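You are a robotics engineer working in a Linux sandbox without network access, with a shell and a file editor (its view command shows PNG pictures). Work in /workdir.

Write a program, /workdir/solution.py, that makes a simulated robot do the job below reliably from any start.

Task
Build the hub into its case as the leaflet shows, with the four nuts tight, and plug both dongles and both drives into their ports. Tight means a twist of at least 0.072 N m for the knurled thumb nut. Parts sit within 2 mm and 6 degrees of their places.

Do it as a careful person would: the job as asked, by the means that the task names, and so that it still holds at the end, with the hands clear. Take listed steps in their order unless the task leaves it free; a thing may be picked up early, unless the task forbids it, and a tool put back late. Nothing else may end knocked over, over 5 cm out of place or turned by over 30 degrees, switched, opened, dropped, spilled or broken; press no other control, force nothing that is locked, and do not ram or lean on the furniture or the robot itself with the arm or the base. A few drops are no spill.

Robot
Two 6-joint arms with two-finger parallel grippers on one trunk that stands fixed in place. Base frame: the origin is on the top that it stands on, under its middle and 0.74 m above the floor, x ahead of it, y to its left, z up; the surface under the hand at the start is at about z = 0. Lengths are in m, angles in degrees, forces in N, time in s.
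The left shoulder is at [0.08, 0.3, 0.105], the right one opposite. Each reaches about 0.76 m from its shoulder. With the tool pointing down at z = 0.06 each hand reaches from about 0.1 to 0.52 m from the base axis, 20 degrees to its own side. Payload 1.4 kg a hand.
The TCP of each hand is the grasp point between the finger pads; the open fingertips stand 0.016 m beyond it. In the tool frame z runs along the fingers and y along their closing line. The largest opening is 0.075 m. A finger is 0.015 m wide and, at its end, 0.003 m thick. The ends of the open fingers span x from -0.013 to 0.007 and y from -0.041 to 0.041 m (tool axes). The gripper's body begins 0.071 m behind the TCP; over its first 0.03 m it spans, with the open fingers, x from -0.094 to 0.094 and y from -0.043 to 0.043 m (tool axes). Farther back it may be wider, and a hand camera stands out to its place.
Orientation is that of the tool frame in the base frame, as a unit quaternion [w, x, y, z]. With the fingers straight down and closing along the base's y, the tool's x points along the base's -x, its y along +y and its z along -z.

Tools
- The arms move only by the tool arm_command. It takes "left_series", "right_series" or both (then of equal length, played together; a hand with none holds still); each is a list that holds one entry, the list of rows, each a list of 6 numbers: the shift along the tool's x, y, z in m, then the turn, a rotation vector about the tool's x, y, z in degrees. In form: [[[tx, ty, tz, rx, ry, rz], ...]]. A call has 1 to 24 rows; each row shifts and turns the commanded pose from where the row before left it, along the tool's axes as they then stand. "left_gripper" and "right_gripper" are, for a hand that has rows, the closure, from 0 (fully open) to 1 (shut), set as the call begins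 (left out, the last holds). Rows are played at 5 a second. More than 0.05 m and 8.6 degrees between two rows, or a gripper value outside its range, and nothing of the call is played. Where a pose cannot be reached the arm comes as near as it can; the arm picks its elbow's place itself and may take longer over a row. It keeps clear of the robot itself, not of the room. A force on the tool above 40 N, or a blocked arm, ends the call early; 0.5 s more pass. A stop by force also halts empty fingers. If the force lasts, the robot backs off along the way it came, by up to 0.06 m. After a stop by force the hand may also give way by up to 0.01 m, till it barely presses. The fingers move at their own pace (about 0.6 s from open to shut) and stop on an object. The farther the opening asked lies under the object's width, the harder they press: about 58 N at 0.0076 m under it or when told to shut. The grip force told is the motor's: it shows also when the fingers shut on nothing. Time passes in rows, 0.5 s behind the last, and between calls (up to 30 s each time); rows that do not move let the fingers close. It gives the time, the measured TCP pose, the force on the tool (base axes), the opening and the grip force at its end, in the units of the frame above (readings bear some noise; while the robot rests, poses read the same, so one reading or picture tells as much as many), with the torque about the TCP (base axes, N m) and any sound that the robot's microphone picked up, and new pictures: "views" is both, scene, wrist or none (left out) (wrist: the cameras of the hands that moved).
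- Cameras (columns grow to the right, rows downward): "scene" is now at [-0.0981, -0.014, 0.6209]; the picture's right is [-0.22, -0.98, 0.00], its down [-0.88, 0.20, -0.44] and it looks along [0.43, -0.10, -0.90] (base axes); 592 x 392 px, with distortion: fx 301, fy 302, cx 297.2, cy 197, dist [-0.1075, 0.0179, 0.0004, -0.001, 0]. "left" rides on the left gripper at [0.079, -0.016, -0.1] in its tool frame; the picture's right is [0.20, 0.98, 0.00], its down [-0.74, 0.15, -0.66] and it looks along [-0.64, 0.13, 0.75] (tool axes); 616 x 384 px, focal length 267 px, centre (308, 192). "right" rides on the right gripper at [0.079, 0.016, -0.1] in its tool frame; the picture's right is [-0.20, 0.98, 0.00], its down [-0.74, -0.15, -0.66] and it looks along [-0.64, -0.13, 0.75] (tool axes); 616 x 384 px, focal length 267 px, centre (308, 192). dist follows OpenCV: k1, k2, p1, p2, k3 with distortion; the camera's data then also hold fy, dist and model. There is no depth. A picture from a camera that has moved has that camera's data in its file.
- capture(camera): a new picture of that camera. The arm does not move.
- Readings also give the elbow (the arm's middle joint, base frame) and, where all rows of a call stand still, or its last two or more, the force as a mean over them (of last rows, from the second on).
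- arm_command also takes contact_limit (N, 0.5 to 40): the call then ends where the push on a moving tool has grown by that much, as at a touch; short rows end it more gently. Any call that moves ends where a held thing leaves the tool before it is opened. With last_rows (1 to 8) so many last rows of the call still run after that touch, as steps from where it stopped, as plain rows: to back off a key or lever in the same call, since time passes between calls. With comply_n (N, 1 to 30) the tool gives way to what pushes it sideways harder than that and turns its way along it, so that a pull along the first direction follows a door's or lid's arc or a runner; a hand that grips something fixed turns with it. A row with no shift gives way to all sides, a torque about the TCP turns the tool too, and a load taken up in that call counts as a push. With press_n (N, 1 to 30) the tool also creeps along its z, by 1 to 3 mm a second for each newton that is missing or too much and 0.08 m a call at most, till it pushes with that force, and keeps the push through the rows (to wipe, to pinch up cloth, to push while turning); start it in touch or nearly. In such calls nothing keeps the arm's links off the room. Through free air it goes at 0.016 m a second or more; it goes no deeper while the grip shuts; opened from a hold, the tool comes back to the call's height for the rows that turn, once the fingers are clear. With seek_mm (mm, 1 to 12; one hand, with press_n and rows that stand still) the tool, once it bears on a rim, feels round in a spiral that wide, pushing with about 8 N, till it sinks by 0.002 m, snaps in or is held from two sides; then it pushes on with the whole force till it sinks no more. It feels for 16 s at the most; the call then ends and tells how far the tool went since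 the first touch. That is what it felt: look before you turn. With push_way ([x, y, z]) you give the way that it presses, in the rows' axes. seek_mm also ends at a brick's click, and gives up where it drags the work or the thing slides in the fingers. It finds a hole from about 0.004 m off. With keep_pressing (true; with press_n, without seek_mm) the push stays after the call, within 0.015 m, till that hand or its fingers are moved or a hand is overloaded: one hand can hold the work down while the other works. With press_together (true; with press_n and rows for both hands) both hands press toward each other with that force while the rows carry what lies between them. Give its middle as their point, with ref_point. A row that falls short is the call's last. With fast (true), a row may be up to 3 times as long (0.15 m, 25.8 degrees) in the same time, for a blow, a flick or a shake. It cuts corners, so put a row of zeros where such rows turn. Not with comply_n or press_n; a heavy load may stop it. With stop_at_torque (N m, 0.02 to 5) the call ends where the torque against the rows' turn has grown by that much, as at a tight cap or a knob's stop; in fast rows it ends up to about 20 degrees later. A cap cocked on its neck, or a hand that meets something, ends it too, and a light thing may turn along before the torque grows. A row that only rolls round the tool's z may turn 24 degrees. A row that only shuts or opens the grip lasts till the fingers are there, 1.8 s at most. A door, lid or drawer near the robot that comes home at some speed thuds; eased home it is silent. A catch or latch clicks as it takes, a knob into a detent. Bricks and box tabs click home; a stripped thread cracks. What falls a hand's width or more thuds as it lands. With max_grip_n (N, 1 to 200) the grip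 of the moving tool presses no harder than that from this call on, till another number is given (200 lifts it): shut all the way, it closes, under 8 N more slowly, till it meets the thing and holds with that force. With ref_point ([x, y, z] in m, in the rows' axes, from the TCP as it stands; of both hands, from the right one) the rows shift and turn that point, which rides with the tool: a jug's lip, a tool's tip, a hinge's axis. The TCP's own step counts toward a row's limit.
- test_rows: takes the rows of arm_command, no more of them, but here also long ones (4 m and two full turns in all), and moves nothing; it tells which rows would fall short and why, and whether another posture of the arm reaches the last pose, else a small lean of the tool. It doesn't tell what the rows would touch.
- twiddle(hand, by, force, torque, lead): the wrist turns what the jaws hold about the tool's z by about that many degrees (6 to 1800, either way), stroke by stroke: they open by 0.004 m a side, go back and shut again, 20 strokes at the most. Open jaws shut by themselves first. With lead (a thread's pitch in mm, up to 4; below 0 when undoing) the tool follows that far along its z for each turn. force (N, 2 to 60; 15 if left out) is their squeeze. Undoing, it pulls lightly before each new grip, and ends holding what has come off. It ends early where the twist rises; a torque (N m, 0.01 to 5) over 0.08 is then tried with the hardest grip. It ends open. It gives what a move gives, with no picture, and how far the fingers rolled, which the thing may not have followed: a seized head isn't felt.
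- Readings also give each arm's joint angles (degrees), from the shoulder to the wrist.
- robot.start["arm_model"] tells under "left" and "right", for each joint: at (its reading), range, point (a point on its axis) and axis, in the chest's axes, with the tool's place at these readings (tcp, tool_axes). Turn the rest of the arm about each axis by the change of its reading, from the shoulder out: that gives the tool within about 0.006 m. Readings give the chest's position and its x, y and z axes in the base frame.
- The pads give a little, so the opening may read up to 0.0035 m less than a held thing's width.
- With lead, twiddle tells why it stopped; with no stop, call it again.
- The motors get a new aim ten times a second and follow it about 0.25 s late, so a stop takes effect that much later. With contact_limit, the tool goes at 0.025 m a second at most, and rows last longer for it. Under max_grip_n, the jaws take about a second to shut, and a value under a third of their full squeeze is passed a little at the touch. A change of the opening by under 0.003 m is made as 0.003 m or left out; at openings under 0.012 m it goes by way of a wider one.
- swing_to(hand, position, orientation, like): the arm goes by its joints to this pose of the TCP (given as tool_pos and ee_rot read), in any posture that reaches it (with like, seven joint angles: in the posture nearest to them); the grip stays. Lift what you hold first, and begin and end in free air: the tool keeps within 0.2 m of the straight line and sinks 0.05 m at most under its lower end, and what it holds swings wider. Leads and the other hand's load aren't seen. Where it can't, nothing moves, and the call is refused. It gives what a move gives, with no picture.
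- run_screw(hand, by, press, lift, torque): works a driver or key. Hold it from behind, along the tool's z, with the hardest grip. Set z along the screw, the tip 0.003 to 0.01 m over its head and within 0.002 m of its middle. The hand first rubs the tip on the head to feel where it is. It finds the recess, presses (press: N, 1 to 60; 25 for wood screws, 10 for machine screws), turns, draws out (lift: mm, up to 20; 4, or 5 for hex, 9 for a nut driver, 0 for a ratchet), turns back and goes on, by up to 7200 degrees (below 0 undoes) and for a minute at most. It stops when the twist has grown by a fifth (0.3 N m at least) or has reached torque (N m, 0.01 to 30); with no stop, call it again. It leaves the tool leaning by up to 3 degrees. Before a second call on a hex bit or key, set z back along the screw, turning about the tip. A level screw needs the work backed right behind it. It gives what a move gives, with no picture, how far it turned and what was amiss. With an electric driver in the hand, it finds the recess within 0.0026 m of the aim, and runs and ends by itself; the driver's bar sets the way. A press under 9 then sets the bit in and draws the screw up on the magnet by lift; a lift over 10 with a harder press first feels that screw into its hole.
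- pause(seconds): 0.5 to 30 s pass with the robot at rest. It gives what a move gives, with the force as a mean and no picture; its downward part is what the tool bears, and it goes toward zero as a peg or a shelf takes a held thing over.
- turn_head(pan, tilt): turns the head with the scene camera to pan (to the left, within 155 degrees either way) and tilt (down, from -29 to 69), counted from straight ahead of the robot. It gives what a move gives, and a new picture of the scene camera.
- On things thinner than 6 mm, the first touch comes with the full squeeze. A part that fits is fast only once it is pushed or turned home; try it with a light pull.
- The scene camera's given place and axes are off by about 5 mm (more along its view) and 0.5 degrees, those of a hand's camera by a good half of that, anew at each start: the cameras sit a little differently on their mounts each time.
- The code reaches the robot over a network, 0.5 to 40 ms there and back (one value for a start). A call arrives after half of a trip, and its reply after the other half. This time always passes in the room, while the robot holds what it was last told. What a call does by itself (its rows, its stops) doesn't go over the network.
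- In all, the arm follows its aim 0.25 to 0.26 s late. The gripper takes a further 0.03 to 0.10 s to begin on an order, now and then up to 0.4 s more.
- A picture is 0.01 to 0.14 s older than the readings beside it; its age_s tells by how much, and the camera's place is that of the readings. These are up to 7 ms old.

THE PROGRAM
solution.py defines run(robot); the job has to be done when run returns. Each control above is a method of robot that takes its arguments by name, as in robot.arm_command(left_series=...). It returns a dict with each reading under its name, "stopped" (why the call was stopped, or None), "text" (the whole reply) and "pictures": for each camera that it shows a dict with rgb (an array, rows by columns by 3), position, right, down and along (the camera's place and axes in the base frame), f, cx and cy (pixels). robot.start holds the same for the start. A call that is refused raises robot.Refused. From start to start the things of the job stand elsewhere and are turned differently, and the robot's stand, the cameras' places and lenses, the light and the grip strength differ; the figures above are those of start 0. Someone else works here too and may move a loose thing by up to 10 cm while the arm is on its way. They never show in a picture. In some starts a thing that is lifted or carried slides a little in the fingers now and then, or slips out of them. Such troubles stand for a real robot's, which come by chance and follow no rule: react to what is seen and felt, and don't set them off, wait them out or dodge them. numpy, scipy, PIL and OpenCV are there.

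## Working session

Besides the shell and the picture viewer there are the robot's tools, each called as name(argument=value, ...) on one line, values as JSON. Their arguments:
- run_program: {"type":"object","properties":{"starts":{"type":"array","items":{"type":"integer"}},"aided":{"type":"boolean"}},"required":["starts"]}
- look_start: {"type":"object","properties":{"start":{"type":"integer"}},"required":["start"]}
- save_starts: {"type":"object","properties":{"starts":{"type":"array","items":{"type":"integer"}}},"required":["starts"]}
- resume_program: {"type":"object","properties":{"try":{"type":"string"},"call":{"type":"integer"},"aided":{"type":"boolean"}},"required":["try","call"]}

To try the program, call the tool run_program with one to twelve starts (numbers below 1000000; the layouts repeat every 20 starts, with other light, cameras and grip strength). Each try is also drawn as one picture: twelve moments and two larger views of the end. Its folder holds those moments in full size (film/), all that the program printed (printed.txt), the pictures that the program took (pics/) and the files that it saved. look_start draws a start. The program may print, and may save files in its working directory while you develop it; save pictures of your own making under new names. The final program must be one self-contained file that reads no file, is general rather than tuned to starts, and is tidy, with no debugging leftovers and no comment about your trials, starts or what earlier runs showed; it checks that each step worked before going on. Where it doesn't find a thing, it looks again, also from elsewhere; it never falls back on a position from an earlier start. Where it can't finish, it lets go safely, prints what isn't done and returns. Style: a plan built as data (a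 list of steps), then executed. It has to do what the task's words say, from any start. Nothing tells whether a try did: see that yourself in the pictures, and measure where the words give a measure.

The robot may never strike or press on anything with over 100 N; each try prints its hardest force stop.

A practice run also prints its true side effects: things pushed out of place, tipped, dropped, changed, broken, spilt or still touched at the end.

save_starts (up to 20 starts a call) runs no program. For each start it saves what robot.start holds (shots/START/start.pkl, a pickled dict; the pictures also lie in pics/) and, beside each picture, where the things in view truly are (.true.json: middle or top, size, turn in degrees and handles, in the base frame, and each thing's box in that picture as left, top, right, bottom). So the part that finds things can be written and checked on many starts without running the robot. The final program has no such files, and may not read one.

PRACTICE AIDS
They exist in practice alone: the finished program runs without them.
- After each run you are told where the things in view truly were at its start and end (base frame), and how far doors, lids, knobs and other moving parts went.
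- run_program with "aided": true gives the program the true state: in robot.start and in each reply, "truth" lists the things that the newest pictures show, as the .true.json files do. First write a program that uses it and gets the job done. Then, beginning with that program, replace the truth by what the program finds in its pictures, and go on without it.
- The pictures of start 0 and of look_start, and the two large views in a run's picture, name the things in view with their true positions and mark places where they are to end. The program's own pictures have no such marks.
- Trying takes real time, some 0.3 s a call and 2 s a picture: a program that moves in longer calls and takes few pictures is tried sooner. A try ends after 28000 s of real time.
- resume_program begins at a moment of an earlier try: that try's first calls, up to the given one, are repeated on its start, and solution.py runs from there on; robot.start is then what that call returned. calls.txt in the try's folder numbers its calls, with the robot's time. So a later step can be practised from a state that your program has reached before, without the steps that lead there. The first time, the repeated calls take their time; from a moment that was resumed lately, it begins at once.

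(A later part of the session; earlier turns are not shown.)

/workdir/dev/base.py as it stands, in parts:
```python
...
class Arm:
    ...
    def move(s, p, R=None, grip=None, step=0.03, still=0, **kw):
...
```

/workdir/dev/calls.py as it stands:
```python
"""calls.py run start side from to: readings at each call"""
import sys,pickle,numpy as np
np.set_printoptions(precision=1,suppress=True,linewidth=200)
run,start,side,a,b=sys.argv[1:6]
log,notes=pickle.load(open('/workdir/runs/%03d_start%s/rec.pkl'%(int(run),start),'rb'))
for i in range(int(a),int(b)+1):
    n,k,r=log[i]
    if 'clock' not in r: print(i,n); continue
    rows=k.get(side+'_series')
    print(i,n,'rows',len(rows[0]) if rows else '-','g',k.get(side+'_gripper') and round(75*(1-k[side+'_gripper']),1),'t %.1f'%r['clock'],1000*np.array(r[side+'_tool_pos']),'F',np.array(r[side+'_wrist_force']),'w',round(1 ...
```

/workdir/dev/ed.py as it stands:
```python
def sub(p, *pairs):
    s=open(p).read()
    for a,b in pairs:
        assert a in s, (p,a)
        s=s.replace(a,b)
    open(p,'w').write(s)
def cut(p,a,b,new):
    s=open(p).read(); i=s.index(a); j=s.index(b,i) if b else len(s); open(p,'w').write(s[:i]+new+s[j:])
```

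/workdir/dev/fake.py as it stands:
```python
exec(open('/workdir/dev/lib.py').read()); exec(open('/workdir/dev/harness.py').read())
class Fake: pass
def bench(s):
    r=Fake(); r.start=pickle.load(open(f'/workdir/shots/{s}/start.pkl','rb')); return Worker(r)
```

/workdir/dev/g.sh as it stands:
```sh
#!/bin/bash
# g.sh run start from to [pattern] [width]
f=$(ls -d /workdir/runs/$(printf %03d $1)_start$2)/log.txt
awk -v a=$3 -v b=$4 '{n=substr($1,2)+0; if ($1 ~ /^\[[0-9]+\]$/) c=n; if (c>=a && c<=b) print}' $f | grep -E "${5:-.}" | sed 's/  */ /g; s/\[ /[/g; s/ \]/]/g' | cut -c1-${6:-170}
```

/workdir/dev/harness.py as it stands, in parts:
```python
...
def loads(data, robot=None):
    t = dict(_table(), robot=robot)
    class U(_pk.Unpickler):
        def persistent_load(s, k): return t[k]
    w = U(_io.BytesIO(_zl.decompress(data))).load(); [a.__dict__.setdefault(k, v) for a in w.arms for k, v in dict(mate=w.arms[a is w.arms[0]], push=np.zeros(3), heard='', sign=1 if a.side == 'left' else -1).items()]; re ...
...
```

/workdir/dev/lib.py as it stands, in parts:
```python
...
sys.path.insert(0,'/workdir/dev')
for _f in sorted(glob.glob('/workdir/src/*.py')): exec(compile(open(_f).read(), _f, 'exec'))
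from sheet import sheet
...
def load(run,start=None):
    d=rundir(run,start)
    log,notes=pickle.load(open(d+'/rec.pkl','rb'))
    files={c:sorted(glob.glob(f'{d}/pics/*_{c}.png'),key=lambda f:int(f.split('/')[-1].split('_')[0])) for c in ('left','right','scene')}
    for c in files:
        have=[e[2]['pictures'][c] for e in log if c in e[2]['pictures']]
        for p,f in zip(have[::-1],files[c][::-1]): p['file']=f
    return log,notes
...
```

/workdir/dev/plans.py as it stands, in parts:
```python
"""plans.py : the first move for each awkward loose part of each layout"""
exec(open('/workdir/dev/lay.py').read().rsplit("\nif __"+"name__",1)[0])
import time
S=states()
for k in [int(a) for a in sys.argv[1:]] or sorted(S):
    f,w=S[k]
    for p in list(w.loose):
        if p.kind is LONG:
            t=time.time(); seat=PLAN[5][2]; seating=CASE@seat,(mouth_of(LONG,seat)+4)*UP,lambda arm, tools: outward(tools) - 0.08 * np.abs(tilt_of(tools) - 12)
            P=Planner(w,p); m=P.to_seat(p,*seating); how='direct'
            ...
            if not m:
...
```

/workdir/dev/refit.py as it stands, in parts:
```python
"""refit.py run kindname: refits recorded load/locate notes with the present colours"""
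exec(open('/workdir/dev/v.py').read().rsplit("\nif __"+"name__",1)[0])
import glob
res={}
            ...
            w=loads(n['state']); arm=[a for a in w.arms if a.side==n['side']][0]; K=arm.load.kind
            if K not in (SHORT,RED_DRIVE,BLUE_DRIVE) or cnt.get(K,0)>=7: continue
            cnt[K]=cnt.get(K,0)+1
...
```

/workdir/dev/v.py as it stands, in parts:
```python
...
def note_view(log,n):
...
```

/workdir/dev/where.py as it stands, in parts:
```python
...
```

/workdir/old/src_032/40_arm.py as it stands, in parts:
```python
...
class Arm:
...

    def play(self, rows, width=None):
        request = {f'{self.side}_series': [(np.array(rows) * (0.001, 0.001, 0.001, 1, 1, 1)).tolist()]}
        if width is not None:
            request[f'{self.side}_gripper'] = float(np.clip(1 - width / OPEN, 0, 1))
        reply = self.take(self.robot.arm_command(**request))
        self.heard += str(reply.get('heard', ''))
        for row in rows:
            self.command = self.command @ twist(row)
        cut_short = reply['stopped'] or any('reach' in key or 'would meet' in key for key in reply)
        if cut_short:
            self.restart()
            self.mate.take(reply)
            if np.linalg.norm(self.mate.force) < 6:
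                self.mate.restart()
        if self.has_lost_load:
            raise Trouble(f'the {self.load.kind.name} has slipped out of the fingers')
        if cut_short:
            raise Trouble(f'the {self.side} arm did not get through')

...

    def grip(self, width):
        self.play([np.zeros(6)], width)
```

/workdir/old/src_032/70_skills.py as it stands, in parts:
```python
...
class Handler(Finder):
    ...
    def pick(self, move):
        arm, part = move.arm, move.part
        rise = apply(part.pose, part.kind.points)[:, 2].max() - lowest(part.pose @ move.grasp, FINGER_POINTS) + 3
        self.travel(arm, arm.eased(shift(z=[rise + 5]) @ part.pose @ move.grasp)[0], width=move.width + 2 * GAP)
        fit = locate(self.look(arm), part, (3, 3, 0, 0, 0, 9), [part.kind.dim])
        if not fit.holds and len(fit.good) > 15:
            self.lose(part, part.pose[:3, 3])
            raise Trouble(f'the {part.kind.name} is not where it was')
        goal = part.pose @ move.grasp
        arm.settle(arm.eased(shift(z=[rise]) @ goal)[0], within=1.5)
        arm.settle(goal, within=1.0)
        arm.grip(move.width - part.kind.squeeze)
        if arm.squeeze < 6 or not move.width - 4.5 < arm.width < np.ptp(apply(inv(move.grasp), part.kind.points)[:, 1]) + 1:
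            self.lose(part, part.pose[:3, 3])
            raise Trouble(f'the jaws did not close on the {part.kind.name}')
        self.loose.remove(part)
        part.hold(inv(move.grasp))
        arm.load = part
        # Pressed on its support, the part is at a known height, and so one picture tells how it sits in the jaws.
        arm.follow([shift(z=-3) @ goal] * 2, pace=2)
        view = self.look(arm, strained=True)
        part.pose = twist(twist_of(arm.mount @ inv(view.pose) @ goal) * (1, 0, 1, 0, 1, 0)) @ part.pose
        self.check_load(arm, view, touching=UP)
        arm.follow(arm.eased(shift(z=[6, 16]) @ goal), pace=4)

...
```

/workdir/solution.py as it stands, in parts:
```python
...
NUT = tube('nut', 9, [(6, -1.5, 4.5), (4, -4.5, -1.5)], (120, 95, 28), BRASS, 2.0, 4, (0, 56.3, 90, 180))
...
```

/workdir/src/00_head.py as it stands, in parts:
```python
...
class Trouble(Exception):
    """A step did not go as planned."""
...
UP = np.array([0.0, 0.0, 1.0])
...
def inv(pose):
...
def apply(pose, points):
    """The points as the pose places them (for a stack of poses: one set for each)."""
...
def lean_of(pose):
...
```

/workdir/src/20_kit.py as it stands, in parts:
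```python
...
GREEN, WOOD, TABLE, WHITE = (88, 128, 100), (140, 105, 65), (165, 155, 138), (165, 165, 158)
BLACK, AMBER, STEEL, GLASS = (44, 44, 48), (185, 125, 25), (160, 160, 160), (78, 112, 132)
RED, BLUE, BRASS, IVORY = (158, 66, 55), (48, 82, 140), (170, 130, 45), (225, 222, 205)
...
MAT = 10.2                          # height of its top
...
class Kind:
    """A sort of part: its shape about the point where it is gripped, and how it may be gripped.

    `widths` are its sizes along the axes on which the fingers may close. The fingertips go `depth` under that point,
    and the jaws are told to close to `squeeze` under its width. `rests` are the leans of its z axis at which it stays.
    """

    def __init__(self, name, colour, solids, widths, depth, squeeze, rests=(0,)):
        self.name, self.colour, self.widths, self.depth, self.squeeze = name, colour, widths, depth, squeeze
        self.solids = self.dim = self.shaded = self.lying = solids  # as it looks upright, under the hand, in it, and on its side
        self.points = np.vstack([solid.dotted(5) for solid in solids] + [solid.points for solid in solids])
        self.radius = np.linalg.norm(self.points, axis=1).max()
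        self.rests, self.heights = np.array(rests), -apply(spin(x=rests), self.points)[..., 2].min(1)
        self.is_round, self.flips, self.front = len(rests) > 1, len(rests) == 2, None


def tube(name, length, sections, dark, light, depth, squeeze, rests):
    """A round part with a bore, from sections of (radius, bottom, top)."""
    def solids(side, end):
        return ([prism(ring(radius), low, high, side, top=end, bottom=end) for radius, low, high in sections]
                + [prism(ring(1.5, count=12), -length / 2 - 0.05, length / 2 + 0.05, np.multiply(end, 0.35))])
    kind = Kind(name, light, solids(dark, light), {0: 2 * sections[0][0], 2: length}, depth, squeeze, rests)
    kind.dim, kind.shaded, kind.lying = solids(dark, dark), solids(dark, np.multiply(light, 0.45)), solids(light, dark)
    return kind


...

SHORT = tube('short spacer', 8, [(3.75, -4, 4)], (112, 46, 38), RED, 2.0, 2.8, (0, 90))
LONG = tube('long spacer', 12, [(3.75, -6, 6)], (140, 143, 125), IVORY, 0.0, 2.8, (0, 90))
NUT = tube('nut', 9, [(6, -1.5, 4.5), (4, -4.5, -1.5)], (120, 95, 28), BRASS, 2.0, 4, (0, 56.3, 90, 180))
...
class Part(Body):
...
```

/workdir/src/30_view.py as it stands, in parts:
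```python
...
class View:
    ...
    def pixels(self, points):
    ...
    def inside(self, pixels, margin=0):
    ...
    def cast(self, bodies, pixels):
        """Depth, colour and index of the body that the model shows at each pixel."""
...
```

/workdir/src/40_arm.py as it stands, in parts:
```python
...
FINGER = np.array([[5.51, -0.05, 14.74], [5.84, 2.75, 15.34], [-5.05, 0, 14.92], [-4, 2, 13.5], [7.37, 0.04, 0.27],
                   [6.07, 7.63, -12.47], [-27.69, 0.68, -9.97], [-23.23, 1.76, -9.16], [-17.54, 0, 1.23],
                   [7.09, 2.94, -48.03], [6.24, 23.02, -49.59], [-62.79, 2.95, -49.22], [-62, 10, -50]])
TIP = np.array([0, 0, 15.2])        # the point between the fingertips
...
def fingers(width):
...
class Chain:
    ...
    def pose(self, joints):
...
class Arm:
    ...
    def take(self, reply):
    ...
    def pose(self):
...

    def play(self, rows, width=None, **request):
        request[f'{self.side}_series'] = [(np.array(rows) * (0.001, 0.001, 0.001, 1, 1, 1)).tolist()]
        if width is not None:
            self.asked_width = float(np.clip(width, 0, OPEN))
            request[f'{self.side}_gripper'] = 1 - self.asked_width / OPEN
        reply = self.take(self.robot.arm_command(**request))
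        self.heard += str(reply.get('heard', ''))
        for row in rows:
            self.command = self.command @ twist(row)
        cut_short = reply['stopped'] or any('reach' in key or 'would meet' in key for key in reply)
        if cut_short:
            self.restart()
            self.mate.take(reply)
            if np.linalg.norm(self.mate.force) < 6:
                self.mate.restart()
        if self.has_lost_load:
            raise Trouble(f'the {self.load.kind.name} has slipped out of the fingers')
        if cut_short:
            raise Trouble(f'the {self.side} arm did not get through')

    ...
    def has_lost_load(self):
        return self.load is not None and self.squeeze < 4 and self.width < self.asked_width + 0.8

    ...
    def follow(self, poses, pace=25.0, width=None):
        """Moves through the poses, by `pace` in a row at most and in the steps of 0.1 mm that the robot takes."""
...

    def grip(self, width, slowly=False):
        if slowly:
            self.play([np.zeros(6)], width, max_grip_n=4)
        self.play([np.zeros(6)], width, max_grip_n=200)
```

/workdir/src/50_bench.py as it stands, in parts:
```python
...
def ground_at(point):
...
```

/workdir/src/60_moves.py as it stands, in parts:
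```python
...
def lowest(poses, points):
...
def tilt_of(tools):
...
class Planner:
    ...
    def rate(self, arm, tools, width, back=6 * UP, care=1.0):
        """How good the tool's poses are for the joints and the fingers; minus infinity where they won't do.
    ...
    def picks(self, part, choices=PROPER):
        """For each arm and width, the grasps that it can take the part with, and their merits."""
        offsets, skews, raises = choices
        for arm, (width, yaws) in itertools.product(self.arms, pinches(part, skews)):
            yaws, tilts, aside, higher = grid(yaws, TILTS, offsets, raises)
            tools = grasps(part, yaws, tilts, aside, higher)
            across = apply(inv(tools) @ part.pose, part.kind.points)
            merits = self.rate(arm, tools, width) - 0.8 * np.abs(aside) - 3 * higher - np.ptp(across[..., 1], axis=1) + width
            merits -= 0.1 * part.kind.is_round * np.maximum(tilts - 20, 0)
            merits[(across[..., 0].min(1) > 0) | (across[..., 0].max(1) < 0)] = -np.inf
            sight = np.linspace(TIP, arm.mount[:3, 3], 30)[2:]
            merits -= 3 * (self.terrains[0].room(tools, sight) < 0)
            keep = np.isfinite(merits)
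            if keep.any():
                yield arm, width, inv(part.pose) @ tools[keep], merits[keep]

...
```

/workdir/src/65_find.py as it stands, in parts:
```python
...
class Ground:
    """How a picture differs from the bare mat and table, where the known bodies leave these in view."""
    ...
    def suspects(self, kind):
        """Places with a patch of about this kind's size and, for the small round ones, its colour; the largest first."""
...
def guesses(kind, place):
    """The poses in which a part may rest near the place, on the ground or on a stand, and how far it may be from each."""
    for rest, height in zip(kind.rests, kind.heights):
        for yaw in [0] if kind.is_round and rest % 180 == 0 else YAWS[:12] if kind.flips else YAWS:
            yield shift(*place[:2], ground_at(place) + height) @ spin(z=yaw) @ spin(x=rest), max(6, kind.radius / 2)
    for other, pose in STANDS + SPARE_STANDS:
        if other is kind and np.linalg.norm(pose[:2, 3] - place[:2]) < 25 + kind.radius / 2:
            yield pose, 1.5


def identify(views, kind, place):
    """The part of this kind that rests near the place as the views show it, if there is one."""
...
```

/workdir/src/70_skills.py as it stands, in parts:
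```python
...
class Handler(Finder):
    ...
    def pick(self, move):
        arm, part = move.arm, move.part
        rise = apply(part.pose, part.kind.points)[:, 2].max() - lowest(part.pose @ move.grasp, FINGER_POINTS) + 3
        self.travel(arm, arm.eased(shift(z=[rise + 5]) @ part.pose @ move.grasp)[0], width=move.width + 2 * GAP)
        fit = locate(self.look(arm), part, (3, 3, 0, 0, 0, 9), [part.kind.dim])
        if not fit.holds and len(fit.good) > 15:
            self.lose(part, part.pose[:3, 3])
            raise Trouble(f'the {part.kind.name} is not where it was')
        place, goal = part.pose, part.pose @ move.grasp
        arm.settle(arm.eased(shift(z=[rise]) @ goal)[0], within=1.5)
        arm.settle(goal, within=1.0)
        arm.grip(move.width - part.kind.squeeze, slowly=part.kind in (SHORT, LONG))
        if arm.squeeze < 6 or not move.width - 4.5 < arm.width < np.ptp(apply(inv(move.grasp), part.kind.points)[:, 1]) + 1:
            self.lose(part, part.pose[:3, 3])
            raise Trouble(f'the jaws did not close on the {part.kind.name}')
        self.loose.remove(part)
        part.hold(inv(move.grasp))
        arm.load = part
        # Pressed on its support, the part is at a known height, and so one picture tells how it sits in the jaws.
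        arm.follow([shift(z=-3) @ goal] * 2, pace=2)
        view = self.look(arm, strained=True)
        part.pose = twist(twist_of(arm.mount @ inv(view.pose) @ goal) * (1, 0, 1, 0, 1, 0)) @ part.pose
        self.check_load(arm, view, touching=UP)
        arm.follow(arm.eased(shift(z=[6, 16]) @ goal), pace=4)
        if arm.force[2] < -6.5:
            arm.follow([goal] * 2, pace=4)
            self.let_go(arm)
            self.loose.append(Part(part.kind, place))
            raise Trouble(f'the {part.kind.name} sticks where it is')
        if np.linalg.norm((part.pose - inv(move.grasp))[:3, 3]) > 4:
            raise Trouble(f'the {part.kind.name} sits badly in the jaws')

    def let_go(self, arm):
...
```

```bash
cd /workdir && export OMP_NUM_THREADS=1; cat > /tmp/e.py <<'E'
exec(open('/workdir/dev/ed.py').read())
S='/workdir/src/'
sub(S+'20_kit.py',("RED, 2.0, 2.8, (0, 90))","RED, 2.0, 5, (0, 90))"),("IVORY, 0.0, 2.8, (0, 90))","IVORY, 0.0, 5, (0, 90))"))
sub(S+'40_arm.py',
("def play(self, rows, width=None, **request):\n        request[f'{self.side}_series'] = [(np.array(rows) * (0.001, 0.001, 0.001, 1, 1, 1)).tolist()]",
 "def play(self, rows, width=None):\n        request = {f'{self.side}_series': [(np.array(rows) * (0.001, 0.001, 0.001, 1, 1, 1)).tolist()]}"),
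("self.squeeze < 4 and self.width < self.asked_width + 0.8","self.squeeze < 2 and self.width < self.asked_width + 1.5"),
("""    def grip(self, width, slowly=False):
        if slowly:
            self.play([np.zeros(6)], width, max_grip_n=4)
        self.play([np.zeros(6)], width, max_grip_n=200)
""","""    def grip(self, width):
        self.play([np.zeros(6)], width)
"""))
sub(S+'70_skills.py',
("place, goal = part.pose, part.pose @ move.grasp","goal = part.pose @ move.grasp"),
("""        arm.grip(move.width - part.kind.squeeze, slowly=part.kind in (SHORT, LONG))
        if arm.squeeze < 6 or""","""        # A hard squeeze would jam a spacer on its peg, so it is held lightly till it is off.
        pegged = part.kind.is_round and lowest(part.pose, part.kind.points) > MAT + 3
        arm.grip(move.width - (1.2 if pegged else part.kind.squeeze))
        if arm.squeeze < 2 or"""),
("""        if arm.force[2] < -6.5:
            arm.follow([goal] * 2, pace=4)
            self.let_go(arm)
            self.loose.append(Part(part.kind, place))
            raise Trouble(f'the {part.kind.name} sticks where it is')
""","""        if pegged:
            arm.grip(move.width - part.kind.squeeze)
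"""))
sub(S+'65_find.py',("yield pose, 1.5","yield pose, 4"))
E
python /tmp/e.py
cat > dev/standid.py <<'E'
"""standid.py run starts..: can each part be found on its stand from the recorded search views?"""
exec(open('/workdir/dev/v.py').read().rsplit("\nif __"+"name__",1)[0])
import time
def say(*a): print('    ',re.sub(r' +',' ',' '.join(str(x) for x in a))[:150])
import re
for s in sys.argv[2:]:
    log,notes=load(int(sys.argv[1]),int(s)); N=[n for n in notes[8:40] if n['tag']=='look']
    for idx in (0,4,5,6,8,9):
        views=[]; hits=0; seen=0; place=None
        for n in N:
            w,arm,v=note_view(log,n)
            if len([p for p in w.loose if p.kind is SHORT])<4: break
            p=w.loose[idx]; v.bodies=[b for b in v.bodies if b is not p]; P=p.pose[:3,3]; d=np.linalg.norm(P-v.pose[:3,3])
            px=v.pixels(apply(inv(v.pose),P))
            if d<300 and v.inside(px,25) and v.cast([p]+v.bodies,px[None])[2][0]==0:
                seen+=1; near=[q for q in Ground(v).suspects(p.kind) if np.linalg.norm((q-P)[:2])<25+p.kind.radius/2]
                hits+=bool(near); views.append((d,v))
                if near and place is None: place=near[0]
        t=time.time()
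        print(s,p.kind.name,'suspected',hits,'of',seen)
        if place is not None:
            q=identify([v for d,v in sorted(views,key=lambda a:a[0])[:3]],p.kind,place); print('      ->',q and (q.pose-p.pose)[:3,3],'%.0fs'%(time.time()-t))
E
python dev/standid.py 34 22 35
```

```text
22 short spacer suspected 4 of 6
      identify short spacer [-113.04 -148.5 14.25] | 0 0.44 0.93 [-114.61 -140.78 19. ] 0 | 0 -0.21 0.90 [-113.22 -136.72 14.25] 0
      -> [0.39 0.22 0.  ] 2s
22 hub suspected 16 of 16
      identify hub [ 8.05 147.49 11. ] | 0 0.12 0.60 [ -1.41 135.18 24.8 ] -0 | 0 0.01 0.31 [-12.91 132.19 11. ] -80
      -> [-1.41  0.18  0.  ] 11s
22 cover suspected 8 of 8
      identify cover [ 8.47 -176.57 11.7 ] | 0 0.15 0.91 [ -0.05 -134.81 25.5 ] -0 | 0 -0.21 0.22 [ 15.87 -151.54 11.7 ] -0
      -> [-0.05  0.19  0.  ] 8s
22 dongle suspected 11 of 12
      identify dongle [ 84.98 112.94 13.7 ] | 0 0.09 0.82 [ 70.14 109.93 22.5 ] 0 | 0 -0.01 0.27 [ 76.92 115.31 13.7 ] 0
      -> [ 0.14 -0.07  0.  ] 8s
22 blue drive suspected 10 of 14
      identify blue drive [ 76.31 193.03 13.7 ] | 0 0.07 0.91 [ 45.94 155.16 22.5 ] -0 | 0 -0.06 0.39 [ 68.85 162.02 13.7 ] -180
      -> [-0.06  0.16  0.  ] 9s
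22 red drive suspected 3 of 8
      identify red drive [ 71.58 -173.42 13.7 ] | 0 0.07 0.91 [ 45.89 -155.01 22.5 ] 0 | 0 -0.03 0.61 [ 50.74 -159.91 13.7 ] -0
      -> [-0.11 -0.01  0.  ] 7s
35 short spacer suspected 8 of 14
      identify short spacer [-117.4 -148.07 14.25] | 0 0.51 0.94 [-114.92 -140.96 19. ] 0 | 0 0.09 0.85 [-107.37 -143.85 14.25] 0
      -> [0.08 0.04 0.  ] 4s
35 hub suspected 9 of 9
      identify hub [ 4.58 141.09 11. ] | 0 0.15 0.49 [ -0.11 135.03 24.8 ] 1 | 0 -0.08 0.21 [ -7.36 140.01 11. ] -0
      -> None 10s
35 cover suspected 10 of 11
      identify cover [ 26.79 -167.86 11.7 ] | 0 0.41 0.91 [ -0.11 -134.96 25.5 ] 0 | 0 -0.04 0.50 [ 8.12 -145.62 11.7 ] -180
      -> [-0.11  0.04  0.  ] 9s
35 dongle suspected 8 of 8
      identify dongle [ 85.81 111.61 13.7 ] | 0 0.12 0.81 [ 70.1 109.99 22.5 ] 1 | 0 -0.02 0.22 [ 73.97 106.26 13.7 ] -0
      -> [ 0.1  -0.01  0.  ] 7s
35 blue drive suspected 5 of 8
      identify blue drive [ 74.58 158.68 13.7 ] | 0 0.05 0.93 [ 46.29 155.09 22.5 ] -0 | 0 -0.07 0.51 [ 47.76 162.24 13.7 ] 0
      -> [0.29 0.09 0.  ] 7s
35 red drive suspected 5 of 10
      identify red drive [ 67.98 -173.16 13.7 ] | 0 0.07 0.88 [ 46.05 -155.18 22.5 ] 0 | 0 0.00 0.56 [ 58.18 -160.13 13.7 ] -0
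      -> [ 0.05 -0.18  0.  ] 7s
```

```bash
cd /workdir && export OMP_NUM_THREADS=1; sed -i 's/if K not in (SHORT,RED_DRIVE,BLUE_DRIVE)/if K.name not in sys.argv[2:]/' dev/refit.py; python dev/refit.py 34 hub; sed -i 's/(44, 44, 48), (185, 125, 25)/(44, 44, 48), (165, 124, 45)/' src/20_kit.py; sed -i 's/< 25 + kind.radius \/ 2/< 30 + kind.radius \/ 2/' src/65_find.py; python dev/refit.py 34 hub; sed -i 's/for idx in (0,4,5,6,8,9)/for idx in (4,)/' dev/standid.py; python dev/standid.py 34 22 35 30 31;  dev/g.sh 34 30 355 500 "pick|grip 4.7|RETRY|!|locate|identify" 170 | head -50
```

```text
hub 17 mean [  0.54 348.53  -0.06   0.01   0.09] sd [ 0.09 44.21  0.09  0.02  0.11] share pct [0.44 0.46]
hub 17 mean [  0.59 348.     0.05   0.     0.06] sd [ 0.08 41.81  0.15  0.03  0.11] share pct [0.5  0.54]
22 hub suspected 16 of 16
      identify hub [ 8.05 147.49 11. ] | 0 0.14 0.73 [ 0.17 135.15 24.8 ] 0 | 0 0.00 0.34 [-13.35 131.23 11. ] 97
      -> [0.17 0.15 0.  ] 10s
35 hub suspected 9 of 9
      identify hub [ 4.58 141.09 11. ] | 0 0.17 0.59 [ -0.1 135.03 24.8 ] 1 | 0 -0.07 0.22 [ -7.33 139.97 11. ] 180
      -> [-0.1   0.03  0.  ] 9s
30 hub suspected 7 of 8
      identify hub [ 4.26 140.64 11. ] | 0 0.27 0.61 [ 0.12 134.94 24.8 ] 0 | 0 0.07 0.19 [ 3.57 137.65 11. ] -0
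      -> [ 0.12 -0.06  0.  ] 8s
31 hub suspected 9 of 11
      identify hub [ 15.21 152.95 11. ] | 0 0.26 0.61 [ 0.2 135.04 24.8 ] 0 | 0 0.08 0.24 [ 2.83 140.57 11. ] 0
      -> [0.2  0.04 0.  ] 10s
[368] locate long spacer note 134 share 0.87 n 20 [13.7 -23.58 47.39] [-0.02 -0.19 0.29 0. 0. 0.]
[368] pick long spacer right [-156.95 176.61 3.75] lean 90.0 yaw,tilt [60.83 38.] -> [-125. 0. 16.93] [-60. -38.] merit -19.82
[371] locate long spacer note 136 share 0.77 n 28 [-157.15 176.67 3.75] [0.2 0. -0.05 0. 0.26 0.]
[376] grip 4.7 4.2 0.1
[376] TROUBLE in pick : the jaws did not close on the long spacer
[376] RETRY the jaws did not close on the long spacer
[387] identify long spacer [-157.9 177.7 6.05] | 90 0.24 0.82 [-156.91 177.17 3.75] 152 | 90 0.11 0.79 [-156.91 177.16 3.75] 152
[387] pick long spacer left [-156.91 177.17 3.75] lean 90.0 yaw,tilt [-128.42 -38.] -> [-125. 0. 17.03] [-60. 38.] merit -22.09
[394] locate long spacer note 142 share 0.69 n 36 [-156.67 177.35 3.75] [-0.12 0. 0.28 0. -2.89 -0.]
[400] grip 4.7 4.5 0.1
[400] TROUBLE in pick : the jaws did not close on the long spacer
[400] RETRY the jaws did not close on the long spacer
[412] identify long spacer [-158.08 178.82 6.05] | 90 0.43 0.72 [-156.14 178.15 3.75] 152 | 90 0.33 0.72 [-156.13 178.14 3.75] 152
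[412] pick long spacer left [-156.14 178.15 3.75] lean 90.0 yaw,tilt [51.83 34.] -> [-125. 0. 17.13] [60. -38.] merit -24.54
[416] locate long spacer note 148 share 0.87 n 27 [-157.71 177.57 3.75] [1.11 0. -1.25 0. -1.27 -0.]
[419] ! arm_command stopped in row 1 (left hand): the force on the tool passed its limit at 40 N (the readings are from after the stop); the commanded pose is now the mea
[419] RETRY the left arm did not get through
[420] ! arm_command None ['stops so far: 1, the hardest at 40 N']
[421] ! arm_command None ['stops so far: 1, the hardest at 40 N']
[421] pick long spacer left [-157.71 177.57 3.75] lean 90.0 yaw,tilt [-129.44 -38.] -> [-125. 0. 17.03] [-60. 38.] merit -21.64
[422] ! arm_command None ['stops so far: 1, the hardest at 40 N']
[423] ! arm_command None ['stops so far: 1, the hardest at 40 N']
[424] ! arm_command None ['stops so far: 1, the hardest at 40 N']
[425] locate long spacer note 150 share 0.86 n 32 [-156.12 175.6 3.75] [-2.35 0. -0.94 0. -8.5 -0.]
[426] ! arm_command None ['stops so far: 1, the hardest at 40 N']
[427] ! arm_command None ['stops so far: 1, the hardest at 40 N']
[428] ! arm_command None ['stops so far: 1, the hardest at 40 N']
[429] ! arm_command None ['stops so far: 1, the hardest at 40 N']
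[430] ! arm_command None ['stops so far: 1, the hardest at 40 N']
[430] grip 4.7 4.8 0.0
[430] TROUBLE in pick : the jaws did not close on the long spacer
[430] RETRY the jaws did not close on the long spacer
[431] ! arm_command None ['stops so far: 1, the hardest at 40 N']
[432] ! arm_command None ['stops so far: 1, the hardest at 40 N']
[433] ! arm_command None ['stops so far: 1, the hardest at 40 N']
[434] ! arm_command None ['stops so far: 1, the hardest at 40 N']
[435] ! arm_command None ['stops so far: 1, the hardest at 40 N']
[437] ! arm_command None ['stops so far: 1, the hardest at 40 N']
[439] ! arm_command None ['stops so far: 1, the hardest at 40 N']
[440] ! arm_command None ['stops so far: 1, the hardest at 40 N']
[442] ! arm_command None ['stops so far: 1, the hardest at 40 N']
[443] identify long spacer [-156.82 178.62 6.05] | 90 0.46 0.72 [-155.57 177.22 3.75] 142 | 90 0.44 0.69 [-155.6 177.25 3.75] 142
[443] pick long spacer left [-155.57 177.22 3.75] lean 90.0 yaw,tilt [42.36 34.] -> [-125. 0. 17.13] [60. -38.] merit -26.59
[444] ! arm_command None ['stops so far: 1, the hardest at 40 N']
[445] ! arm_command None ['stops so far: 1, the hardest at 40 N']
[446] locate long spacer note 156 share 0.78 n 24 [-153.34 177.19 3.75] [-1.78 0. 1.33 0. 0.7 0.]
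[447] ! arm_command None ['stops so far: 1, the hardest at 40 N']
[448] ! arm_command None ['stops so far: 1, the hardest at 40 N']
[449] ! arm_command None ['stops so far: 1, the hardest at 40 N']
[450] ! arm_command None ['stops so far: 1, the hardest at 40 N']
```

```bash
cd /workdir && export OMP_NUM_THREADS=1; dev/g.sh 34 30 450 540 "pick|grip 4.7|RETRY|locate|identify|STEP" 170 | head -14; python dev/calls.py 34 30 right 371 376 | cut -c1-120; python dev/calls.py 34 30 left 394 400 | cut -c1-120;  python dev/calls.py 34 30 left 416 420 | cut -c1-120; python dev/where.py 34 30 "long spacer" 0 520 | grep -E "1[78][0-9] "; python dev/v.py 30 4 4 34:30:136n,142n,148n,150n
```

```text
[450] grip 4.7 4.2 0.8
[450] TROUBLE in pick : the jaws did not close on the long spacer
[450] RETRY the jaws did not close on the long spacer
[461] identify long spacer [-156.72 179.39 6.05] | 90 0.14 0.80 [-153.98 178.58 3.75] 145 | 90 0.07 0.82 [-153.98 178.58 3.75] 145
[461] pick long spacer left [-153.98 178.58 3.75] lean 90.0 yaw,tilt [-2.63 30.] -> [-125. 0. 13.95] [-60. 30.] merit -31.02
[464] locate long spacer note 162 share 0.67 n 24 [-151.22 177.16 3.75] [-3.08 0. 0.4 0. 0.54 0.]
[469] TROUBLE in pick : the jaws did not close on the long spacer
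[469] RETRY the jaws did not close on the long spacer
[480] identify long spacer [-158.63 178.73 6.05] | 90 0.51 0.83 [-155.4 180.34 3.75] 150 | 90 0.54 0.81 [-155.4 180.35 3.75] 150
[480] pick long spacer left [-155.4 180.34 3.75] lean 90.0 yaw,tilt [-178.04 -20.] -> [-125. 0. 13.95] [-150. -20.] merit -29.43
[483] locate long spacer note 168 share 0.88 n 38 [-156.22 179.92 3.75] [0.5 0. -0.77 0. -0.4 -0.]
[510] identify long spacer [-125.49 0.16 16.25] | 90 0.99 0.74 [-123.82 0.14 13.95] -7 | 90 0.94 0.69 [-123.68 0.16 13.95] 175
[510] pick long spacer right [-123.82 0.14 13.95] lean 90.0 yaw,tilt [83.4 38.] -> [-125. 0. 16.93] [-60. -38.] merit -9.68
[516] locate long spacer note 178 share 0.64 n 47 [-124.39 -1.4 13.95] [-0.38 0. 1.59 0. 1.7 0.]
371 capture
372 arm_command rows 10 g None t 771.6 [213.1 150.4  27.4] F [0.  0.4 0.2] w 14.1 0.2 
373 arm_command rows 9 g None t 773.9 [211.  150.1  25.8] F [ 0.1 -1.3 -0.5] w 14.1 0.2 
374 arm_command rows 10 g None t 776.5 [209.9 150.6  17.3] F [ 0.9 -0.2  0.9] w 14.1 0.0 
375 arm_command rows 1 g 4.7 t 777.6 [209.9 150.1  17.2] F [ 0.5 -0.5 -0.5] w 4.2 0.1 
376 arm_command rows 1 g 4.7 t 778.3 [209.9 150.1  17.2] F [-0.1 -0.6  0. ] w 4.2 0.1 
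394 capture
395 arm_command rows 9 g None t 825.4 [209.5 159.1  25.9] F [ 0.7 -1.  -0.1] w 14.1 0.0 
396 arm_command rows 9 g None t 827.7 [209.6 159.1  30.5] F [-0.6  0.  -0.2] w 14.1 0.1 
397 arm_command rows 10 g None t 830.2 [209.4 158.   23.4] F [ 0.8  0.8 -0.1] w 14.1 0.1 
398 arm_command rows 9 g None t 832.5 [208.8 159.   22.6] F [ 0.1 -0.3  0.1] w 14.1 0.1 
399 arm_command rows 1 g 4.7 t 833.6 [208.9 158.8  22.8] F [-0.4  0.1  0.9] w 4.5 0.1 
400 arm_command rows 1 g 4.7 t 834.3 [208.9 158.8  22.8] F [ 0.6 -0.1 -0.5] w 4.5 0.1 
416 capture
417 arm_command rows 10 g None t 869.9 [205.8 164.7  29.3] F [ 0.4 -0.7  0. ] w 15.9 0.1 
418 arm_command rows 10 g None t 872.4 [206.7 164.1  19.4] F [-0.9 -4.4 -0.8] w 15.9 0.0 
419 arm_command rows 1 g 4.7 t 873.6 [207.1 163.5  20.4] F [ 0.2 -5.5  1.3] w 2.1 0.0 
420 arm_command rows 2 g None t 874.5 [206.9 163.3  20.3] F [ 0.  -1.1 -0.2] w 2.1 0.0 
13 long spacer [-157  177    3] tilt 90 yaw 151.0
419 long spacer [-154  176    3] tilt 90 yaw 142.0
449 long spacer [-154  179    3] tilt 90 yaw 146.0
492 long spacer [-154  181   16] tilt 90 yaw 147.0
```

View /tmp/s.png

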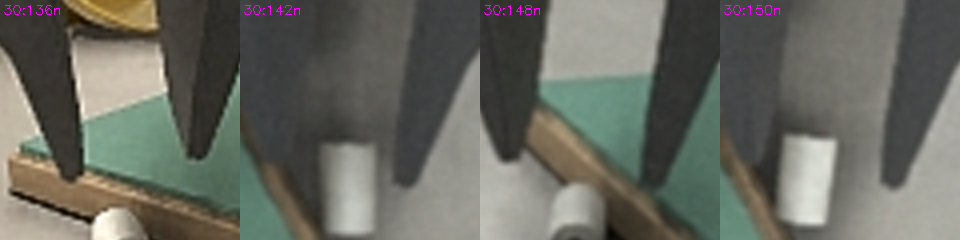

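```bash
cd /workdir && export OMP_NUM_THREADS=1; cat > /tmp/d.py <<'E'
exec(open('/workdir/dev/v.py').read().rsplit("\nif __"+"name__",1)[0])
import glob,re
for run in (32,34):
  for d in sorted(glob.glob('/workdir/runs/%03d_start*'%run)):
    s=int(d.split('start')[1]); log,notes=load(run,s)
    for k,n in enumerate(notes):
        if n['tag']!='locate': continue
        S=n['side']; c=n['call']+1
        while c<len(log) and log[c][0]=='arm_command' and S+'_gripper' not in log[c][1] and c<n['call']+9: c+=1
        if c>=len(log) or S+'_gripper' not in log[c][1] or len(log[c][1][S+'_series'][0])!=1 or c<n['call']+3: continue
        w=loads(n['state']); a=[a for a in w.arms if a.side==S][0]
        for i in range(n['call']+1,c): a.take(log[i][2])
        T=a.pose; p=min(w.loose,key=lambda p:np.linalg.norm(p.pose[:3,3]-apply(T,TIP)))
        if p.kind not in (LONG,NUT) or np.linalg.norm(p.pose[:3,3]-apply(T,TIP))>15: continue
        r=log[c][2]; ok=r[S+'_finger_force']>2
        if abs(tilt_of(T))>24 or not ok:
            print(run,s,c,S[0],p.kind.name[:4],p.pose[:3,3].round(),'lean %.0f tilt %.0f'%(lean_of(p.pose),tilt_of(T)),'in tool',(inv(T)@p.pose)[:3,3].round(1),'axis',(inv(T)@p.pose)[:3,2].round(1),'low %.1f'%(lowest(T,FINGER)-ground_at(p.pose[:3,3])),'w %.1f'%(1000*r[S+'_grip_width']),'' if ok else 'MISSED')
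E
python /tmp/d.py | sed 's/  */ /g; s/\[ /[/g; s/ \]/]/g'
```

```text
32 22 324 r long [-151. -167. 6.] lean 0 tilt 5 in tool [0.1 0.6 21.1] axis [-0.1 -0. -1.] low 11.3 w 5.0 MISSED
32 22 348 l long [-148. -163. 6.] lean 0 tilt 30 in tool [-1.6 -0.5 17.4] axis [-0.5 0. -0.9] low -6.0 w 6.5 
32 23 798 r nut [157. -163. 6.] lean 90 tilt 14 in tool [9.8 0.7 18.3] axis [-0.9 -0.3 0.2] low 9.8 w 8.8 MISSED
32 23 829 r nut [164. -157. 6.] lean 90 tilt 35 in tool [2. 1. 13.9] axis [0. -1. -0.] low 2.6 w 8.6 
32 23 858 r nut [-127. 47. 16.] lean 90 tilt 38 in tool [1.4 0.2 11.9] axis [0. -1. -0.] low 0.5 w 8.6 
32 23 878 l nut [-127. 52. 16.] lean 90 tilt -38 in tool [-2.1 0.2 11.8] axis [-0.8 -0. -0.6] low 1.7 w 10.4 
32 32 407 r long [-125. -53. 14.] lean 90 tilt 38 in tool [3.2 0.1 13.9] axis [0.8 0. -0.6] low 1.0 w 6.5 
32 33 379 l long [-205. -154. 6.] lean 0 tilt 25 in tool [1.1 0.3 16.2] axis [-0.4 0. -0.9] low 4.9 w 5.9 
32 33 874 l nut [92. 253. 6.] lean 90 tilt 30 in tool [1.2 -0.3 11.6] axis [0.9 0. -0.5] low 0.4 w 10.5 
32 36 464 l long [-124. 50. 14.] lean 90 tilt -39 in tool [-5.9 -0. 13.2] axis [-0.8 0. -0.6] low 2.9 w 6.5 
32 39 779 l nut [-126. -75. 16.] lean 90 tilt -38 in tool [-1.4 -0.5 12.1] axis [-0.8 -0. -0.6] low 1.5 w 10.2 
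34 20 384 r long [-125. -52. 14.] lean 90 tilt -30 in tool [-2.1 -0.1 13.2] axis [-0.9 -0. -0.5] low 0.8 w 6.8 
34 23 829 r nut [156. -162. 6.] lean 90 tilt 11 in tool [2.9 0.5 19.2] axis [-0.9 -0.3 0.2] low 9.2 w 8.6 MISSED
34 23 874 l nut [-125. 51. 16.] lean 90 tilt -38 in tool [-2.5 -0.1 11.6] axis [-0.8 0. -0.6] low 1.8 w 10.7 
34 29 971 l nut [37. 242. 5.] lean 180 tilt 38 in tool [2. 0.7 13.1] axis [0.6 0. 0.8] low 0.4 w 11.0 
34 29 991 l nut [-126. 48. 16.] lean 90 tilt -38 in tool [-1.9 -0.7 11.1] axis [-0.8 -0. -0.6] low 1.1 w 10.4 
34 30 375 r long [-157. 177. 4.] lean 90 tilt 38 in tool [-4.4 -0.5 20.1] axis [-0.8 0. 0.6] low 1.2 w 4.2 MISSED
34 30 399 l long [-157. 177. 4.] lean 90 tilt -38 in tool [5.4 0.1 20.7] axis [0.8 -0.2 0.6] low 1.9 w 4.5 MISSED
34 30 419 l long [-158. 178. 4.] lean 90 tilt 34 in tool [-6. 0.6 19.5] axis [-0.8 0.2 0.5] low 0.6 w 2.1 MISSED
34 30 429 l long [-156. 176. 4.] lean 90 tilt -38 in tool [4.9 -0.1 19.9] axis [0.8 -0.2 0.6] low 1.6 w 4.8 MISSED
34 30 449 l long [-153. 177. 4.] lean 90 tilt 34 in tool [-5.3 -0.2 18.9] axis [-0.8 0.2 0.6] low 0.5 w 4.2 MISSED
34 30 468 l long [-151. 177. 4.] lean 90 tilt 30 in tool [-6.2 0.1 18.1] axis [-0.5 0.9 0.3] low 0.1 w 9.9 MISSED
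34 30 521 r long [-124. -1. 14.] lean 90 tilt 38 in tool [2. 0.1 13.7] axis [0.8 -0. -0.6] low 0.1 w 6.0 
34 31 299 r long [-156. 148. 4.] lean 90 tilt 38 in tool [5.4 0.3 11.6] axis [0.8 0. -0.6] low 0.5 w 6.4 
34 34 530 r long [-9. -55. 14.] lean 90 tilt 37 in tool [1.6 1.6 14.3] axis [0.8 -0. -0.6] low 0.4 w 6.5 
```

```bash
cd /workdir && export OMP_NUM_THREADS=1; cat > /tmp/e.py <<'E'
exec(open('/workdir/dev/ed.py').read())
S='/workdir/src/'
sub(S+'20_kit.py',
("""        self.radius = np.linalg.norm(self.points, axis=1).max()
""","""        self.radius, self.core = np.linalg.norm(self.points, axis=1).max(), self.points
"""),
("""solids(light, dark)
""","""solids(light, dark)
    kind.core = np.outer(np.linspace(-length / 2, length / 2, 13), UP)
"""),
("""`rests` are the leans of its z axis at which it stays.
""","""`rests` are the leans of its z axis at which it stays.
    Some of its `core` has to come between the fingers.
"""))
sub(S+'60_moves.py',
("""            across = apply(inv(tools) @ part.pose, part.kind.points)
            merits = self.rate(arm, tools, width) - 0.8 * np.abs(aside) - 3 * higher - np.ptp(across[..., 1], axis=1) + width
            merits -= 0.1 * part.kind.is_round * np.maximum(tilts - 20, 0)
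            merits[(across[..., 0].min(1) > 0) | (across[..., 0].max(1) < 0)] = -np.inf
""","""            across, core = (apply(inv(tools) @ part.pose, points) for points in (part.kind.points, part.kind.core))
            bite = np.minimum(TIP[2] - core[..., 2], 5.5 - np.abs(core[..., 0])).max(1)
            merits = self.rate(arm, tools, width) - 0.8 * np.abs(aside) - 3 * higher - np.ptp(across[..., 1], axis=1) + width
            merits -= np.where(bite > 1.2, 2 * np.maximum(2.2 - bite, 0), np.inf) + 0.1 * part.kind.is_round * np.maximum(tilts - 20, 0)
"""))
E
python /tmp/e.py; python dev/plans.py 2>&1 | cut -c1-150; python dev/where.py 34 29 "board|case bottom|hub|cover" 280 1300 | head -40; dev/g.sh 34 29 280 1210 "STEP|RETRY|confirm|down|tight" 150
```

```text
0 [-155.59   78.29    3.75] stopover left yaw 179 tilt -5 tip z 1.1 part in tool [ 3.23 -0.   12.86] merit -27.9 4.2s
2 [-154.54 -162.82    6.05] direct right yaw -0 tilt -10 tip z 6.6 part in tool [-3.97 -0.   15.03] merit -12.2 0.1s
10 [-156.95  176.61    3.75] dislodge left yaw 3 tilt 20 tip z 2.7 part in tool [-2.05  0.   14.86] merit -27.7 1.9s
11 [-156.44  148.36    3.75] stopover left yaw -179 tilt 10 tip z 1.8 part in tool [ 4.02  0.   12.46] merit -28.0 3.6s
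11 [-154.21 -123.76    6.05] dislodge right yaw -0 tilt -10 tip z 8.2 part in tool [-3.97 -0.   16.66] merit -9.3 1.4s
13 [-205.85 -152.88    6.05] direct right yaw -30 tilt -20 tip z 7.3 part in tool [-1.03  0.   16.11] merit -8.6 0.1s
14 [-144.12 -174.25    6.05] NONE
16 [-155.78  -32.48    3.75] stopover right yaw 180 tilt -5 tip z 1.1 part in tool [ 3.23  0.   12.86] merit -28.2 4.2s
300 soldered hub [  1 135  46] tilt 1 yaw -90.0
301 soldered hub [-12   3  72] tilt 1 yaw -90.0
302 soldered hub [-11   2  68] tilt 1 yaw -90.0
306 soldered hub [-11  -1  65] tilt 1 yaw -90.0
308 soldered hub [-10   0  58] tilt 1 yaw -90.0
309 soldered hub [-10   0  47] tilt 1 yaw -90.0
310 soldered hub [-10   0  44] tilt 0 yaw -90.0
471 case cover [  -2 -135   37] tilt 2 yaw -90.0
472 case cover [-9  0 71] tilt 2 yaw -90.0
475 case cover [-10   0  67] tilt 2 yaw -90.0
476 case cover [-11   0  64] tilt 2 yaw -90.0
479 case cover [-10   0  56] tilt 2 yaw -90.0
984 soldered hub [-10  40  59] tilt 84 yaw -88.0
984 case cover [-10  51  60] tilt 84 yaw -90.0
995 soldered hub [-9 -6 46] tilt 4 yaw -88.0
995 case cover [-9 -6 58] tilt 4 yaw -88.0
1214 case bottom [-9 -7 46] tilt 4 yaw -87.0
[281] down [-1.02 -0.07 -0.23] [2.61 -1.59 1.7]
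[285] confirm 0.91 29 [0.04 0.19 0.48]
[285] STEP 4 stack hub [0. 0. 8.8]
[309] down [-0.41 0.42 -3.37] [-1.5 0.79 1.4]
[313] confirm 0.66 264 [0.12 -0.37 0.13]
[313] STEP 5 stack long spacer [-23.4 -23.4 15.6]
[332] down [-0.28 -0.38 -1.02] [0.5 -0.2 1.4]
[336] confirm 0.67 15 [-0.05 0.05 -0.88]
[336] STEP 6 stack long spacer [-23.4 23.4 15.6]
[362] down [-0.54 0.84 -0.67] [0.3 -0.6 1.8]
[366] confirm 0.48 26 [-0.03 -0.01 -0.13]
[366] STEP 7 stack long spacer [23.4 -23.4 15.6]
[395] down [-0.63 0.13 -1.07] [0.1 0.7 0.4]
[399] confirm 0.75 21 [-0.01 -0.04 0.09]
[399] STEP 8 stack long spacer [23.4 23.4 15.6]
[454] down [0.38 0.42 -2.07] [2.61 -3.49 2.6]
[458] confirm 0.69 32 [0.02 -0.16 0.22]
[458] STEP 9 stack cover [0. 0. 23.1]
[480] down [-0.31 -0.15 -0.53] [1. 0.4 2.4]
[484] confirm 0.85 232 [-0.54 0.22 0.18]
[484] STEP 10 screw nut [-23.4 -23.4 29.1]
[628] tight 0.24 0.09 [0.08 0.14 0.09 0.07 0.07 0.09 0.09 0.14 0.11 0.13 0.12 0.26] 65
[632] confirm 0.76 46 [-0.11 0.01 0.3]
[632] STEP 11 screw nut [-23.4 23.4 29.1]
[788] tight 0.27 0.09 [-0.02 0.1 -0.01 0.09 0.09 0.09 0.06 0.11 0.1 0.17 0.12 0.38] 64
[792] confirm 0.9 39 [-0.03 0.02 -0.56]
[792] STEP 12 screw nut [23.4 -23.4 29.1]
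[957] tight 0.35 0.08 [0.1 0.09 0.09 0.08 0.03 0.11 0.06 0.09 0.11 0.15 0.15 0.34] 63
[961] confirm 0.91 44 [-0.12 0.14 -0.24]
[961] STEP 13 screw nut [23.4 23.4 29.1]
[1065] RETRY the nut does not go in
[1138] RETRY the nut does not go in
[1207] RETRY the nut has fallen off its post
```

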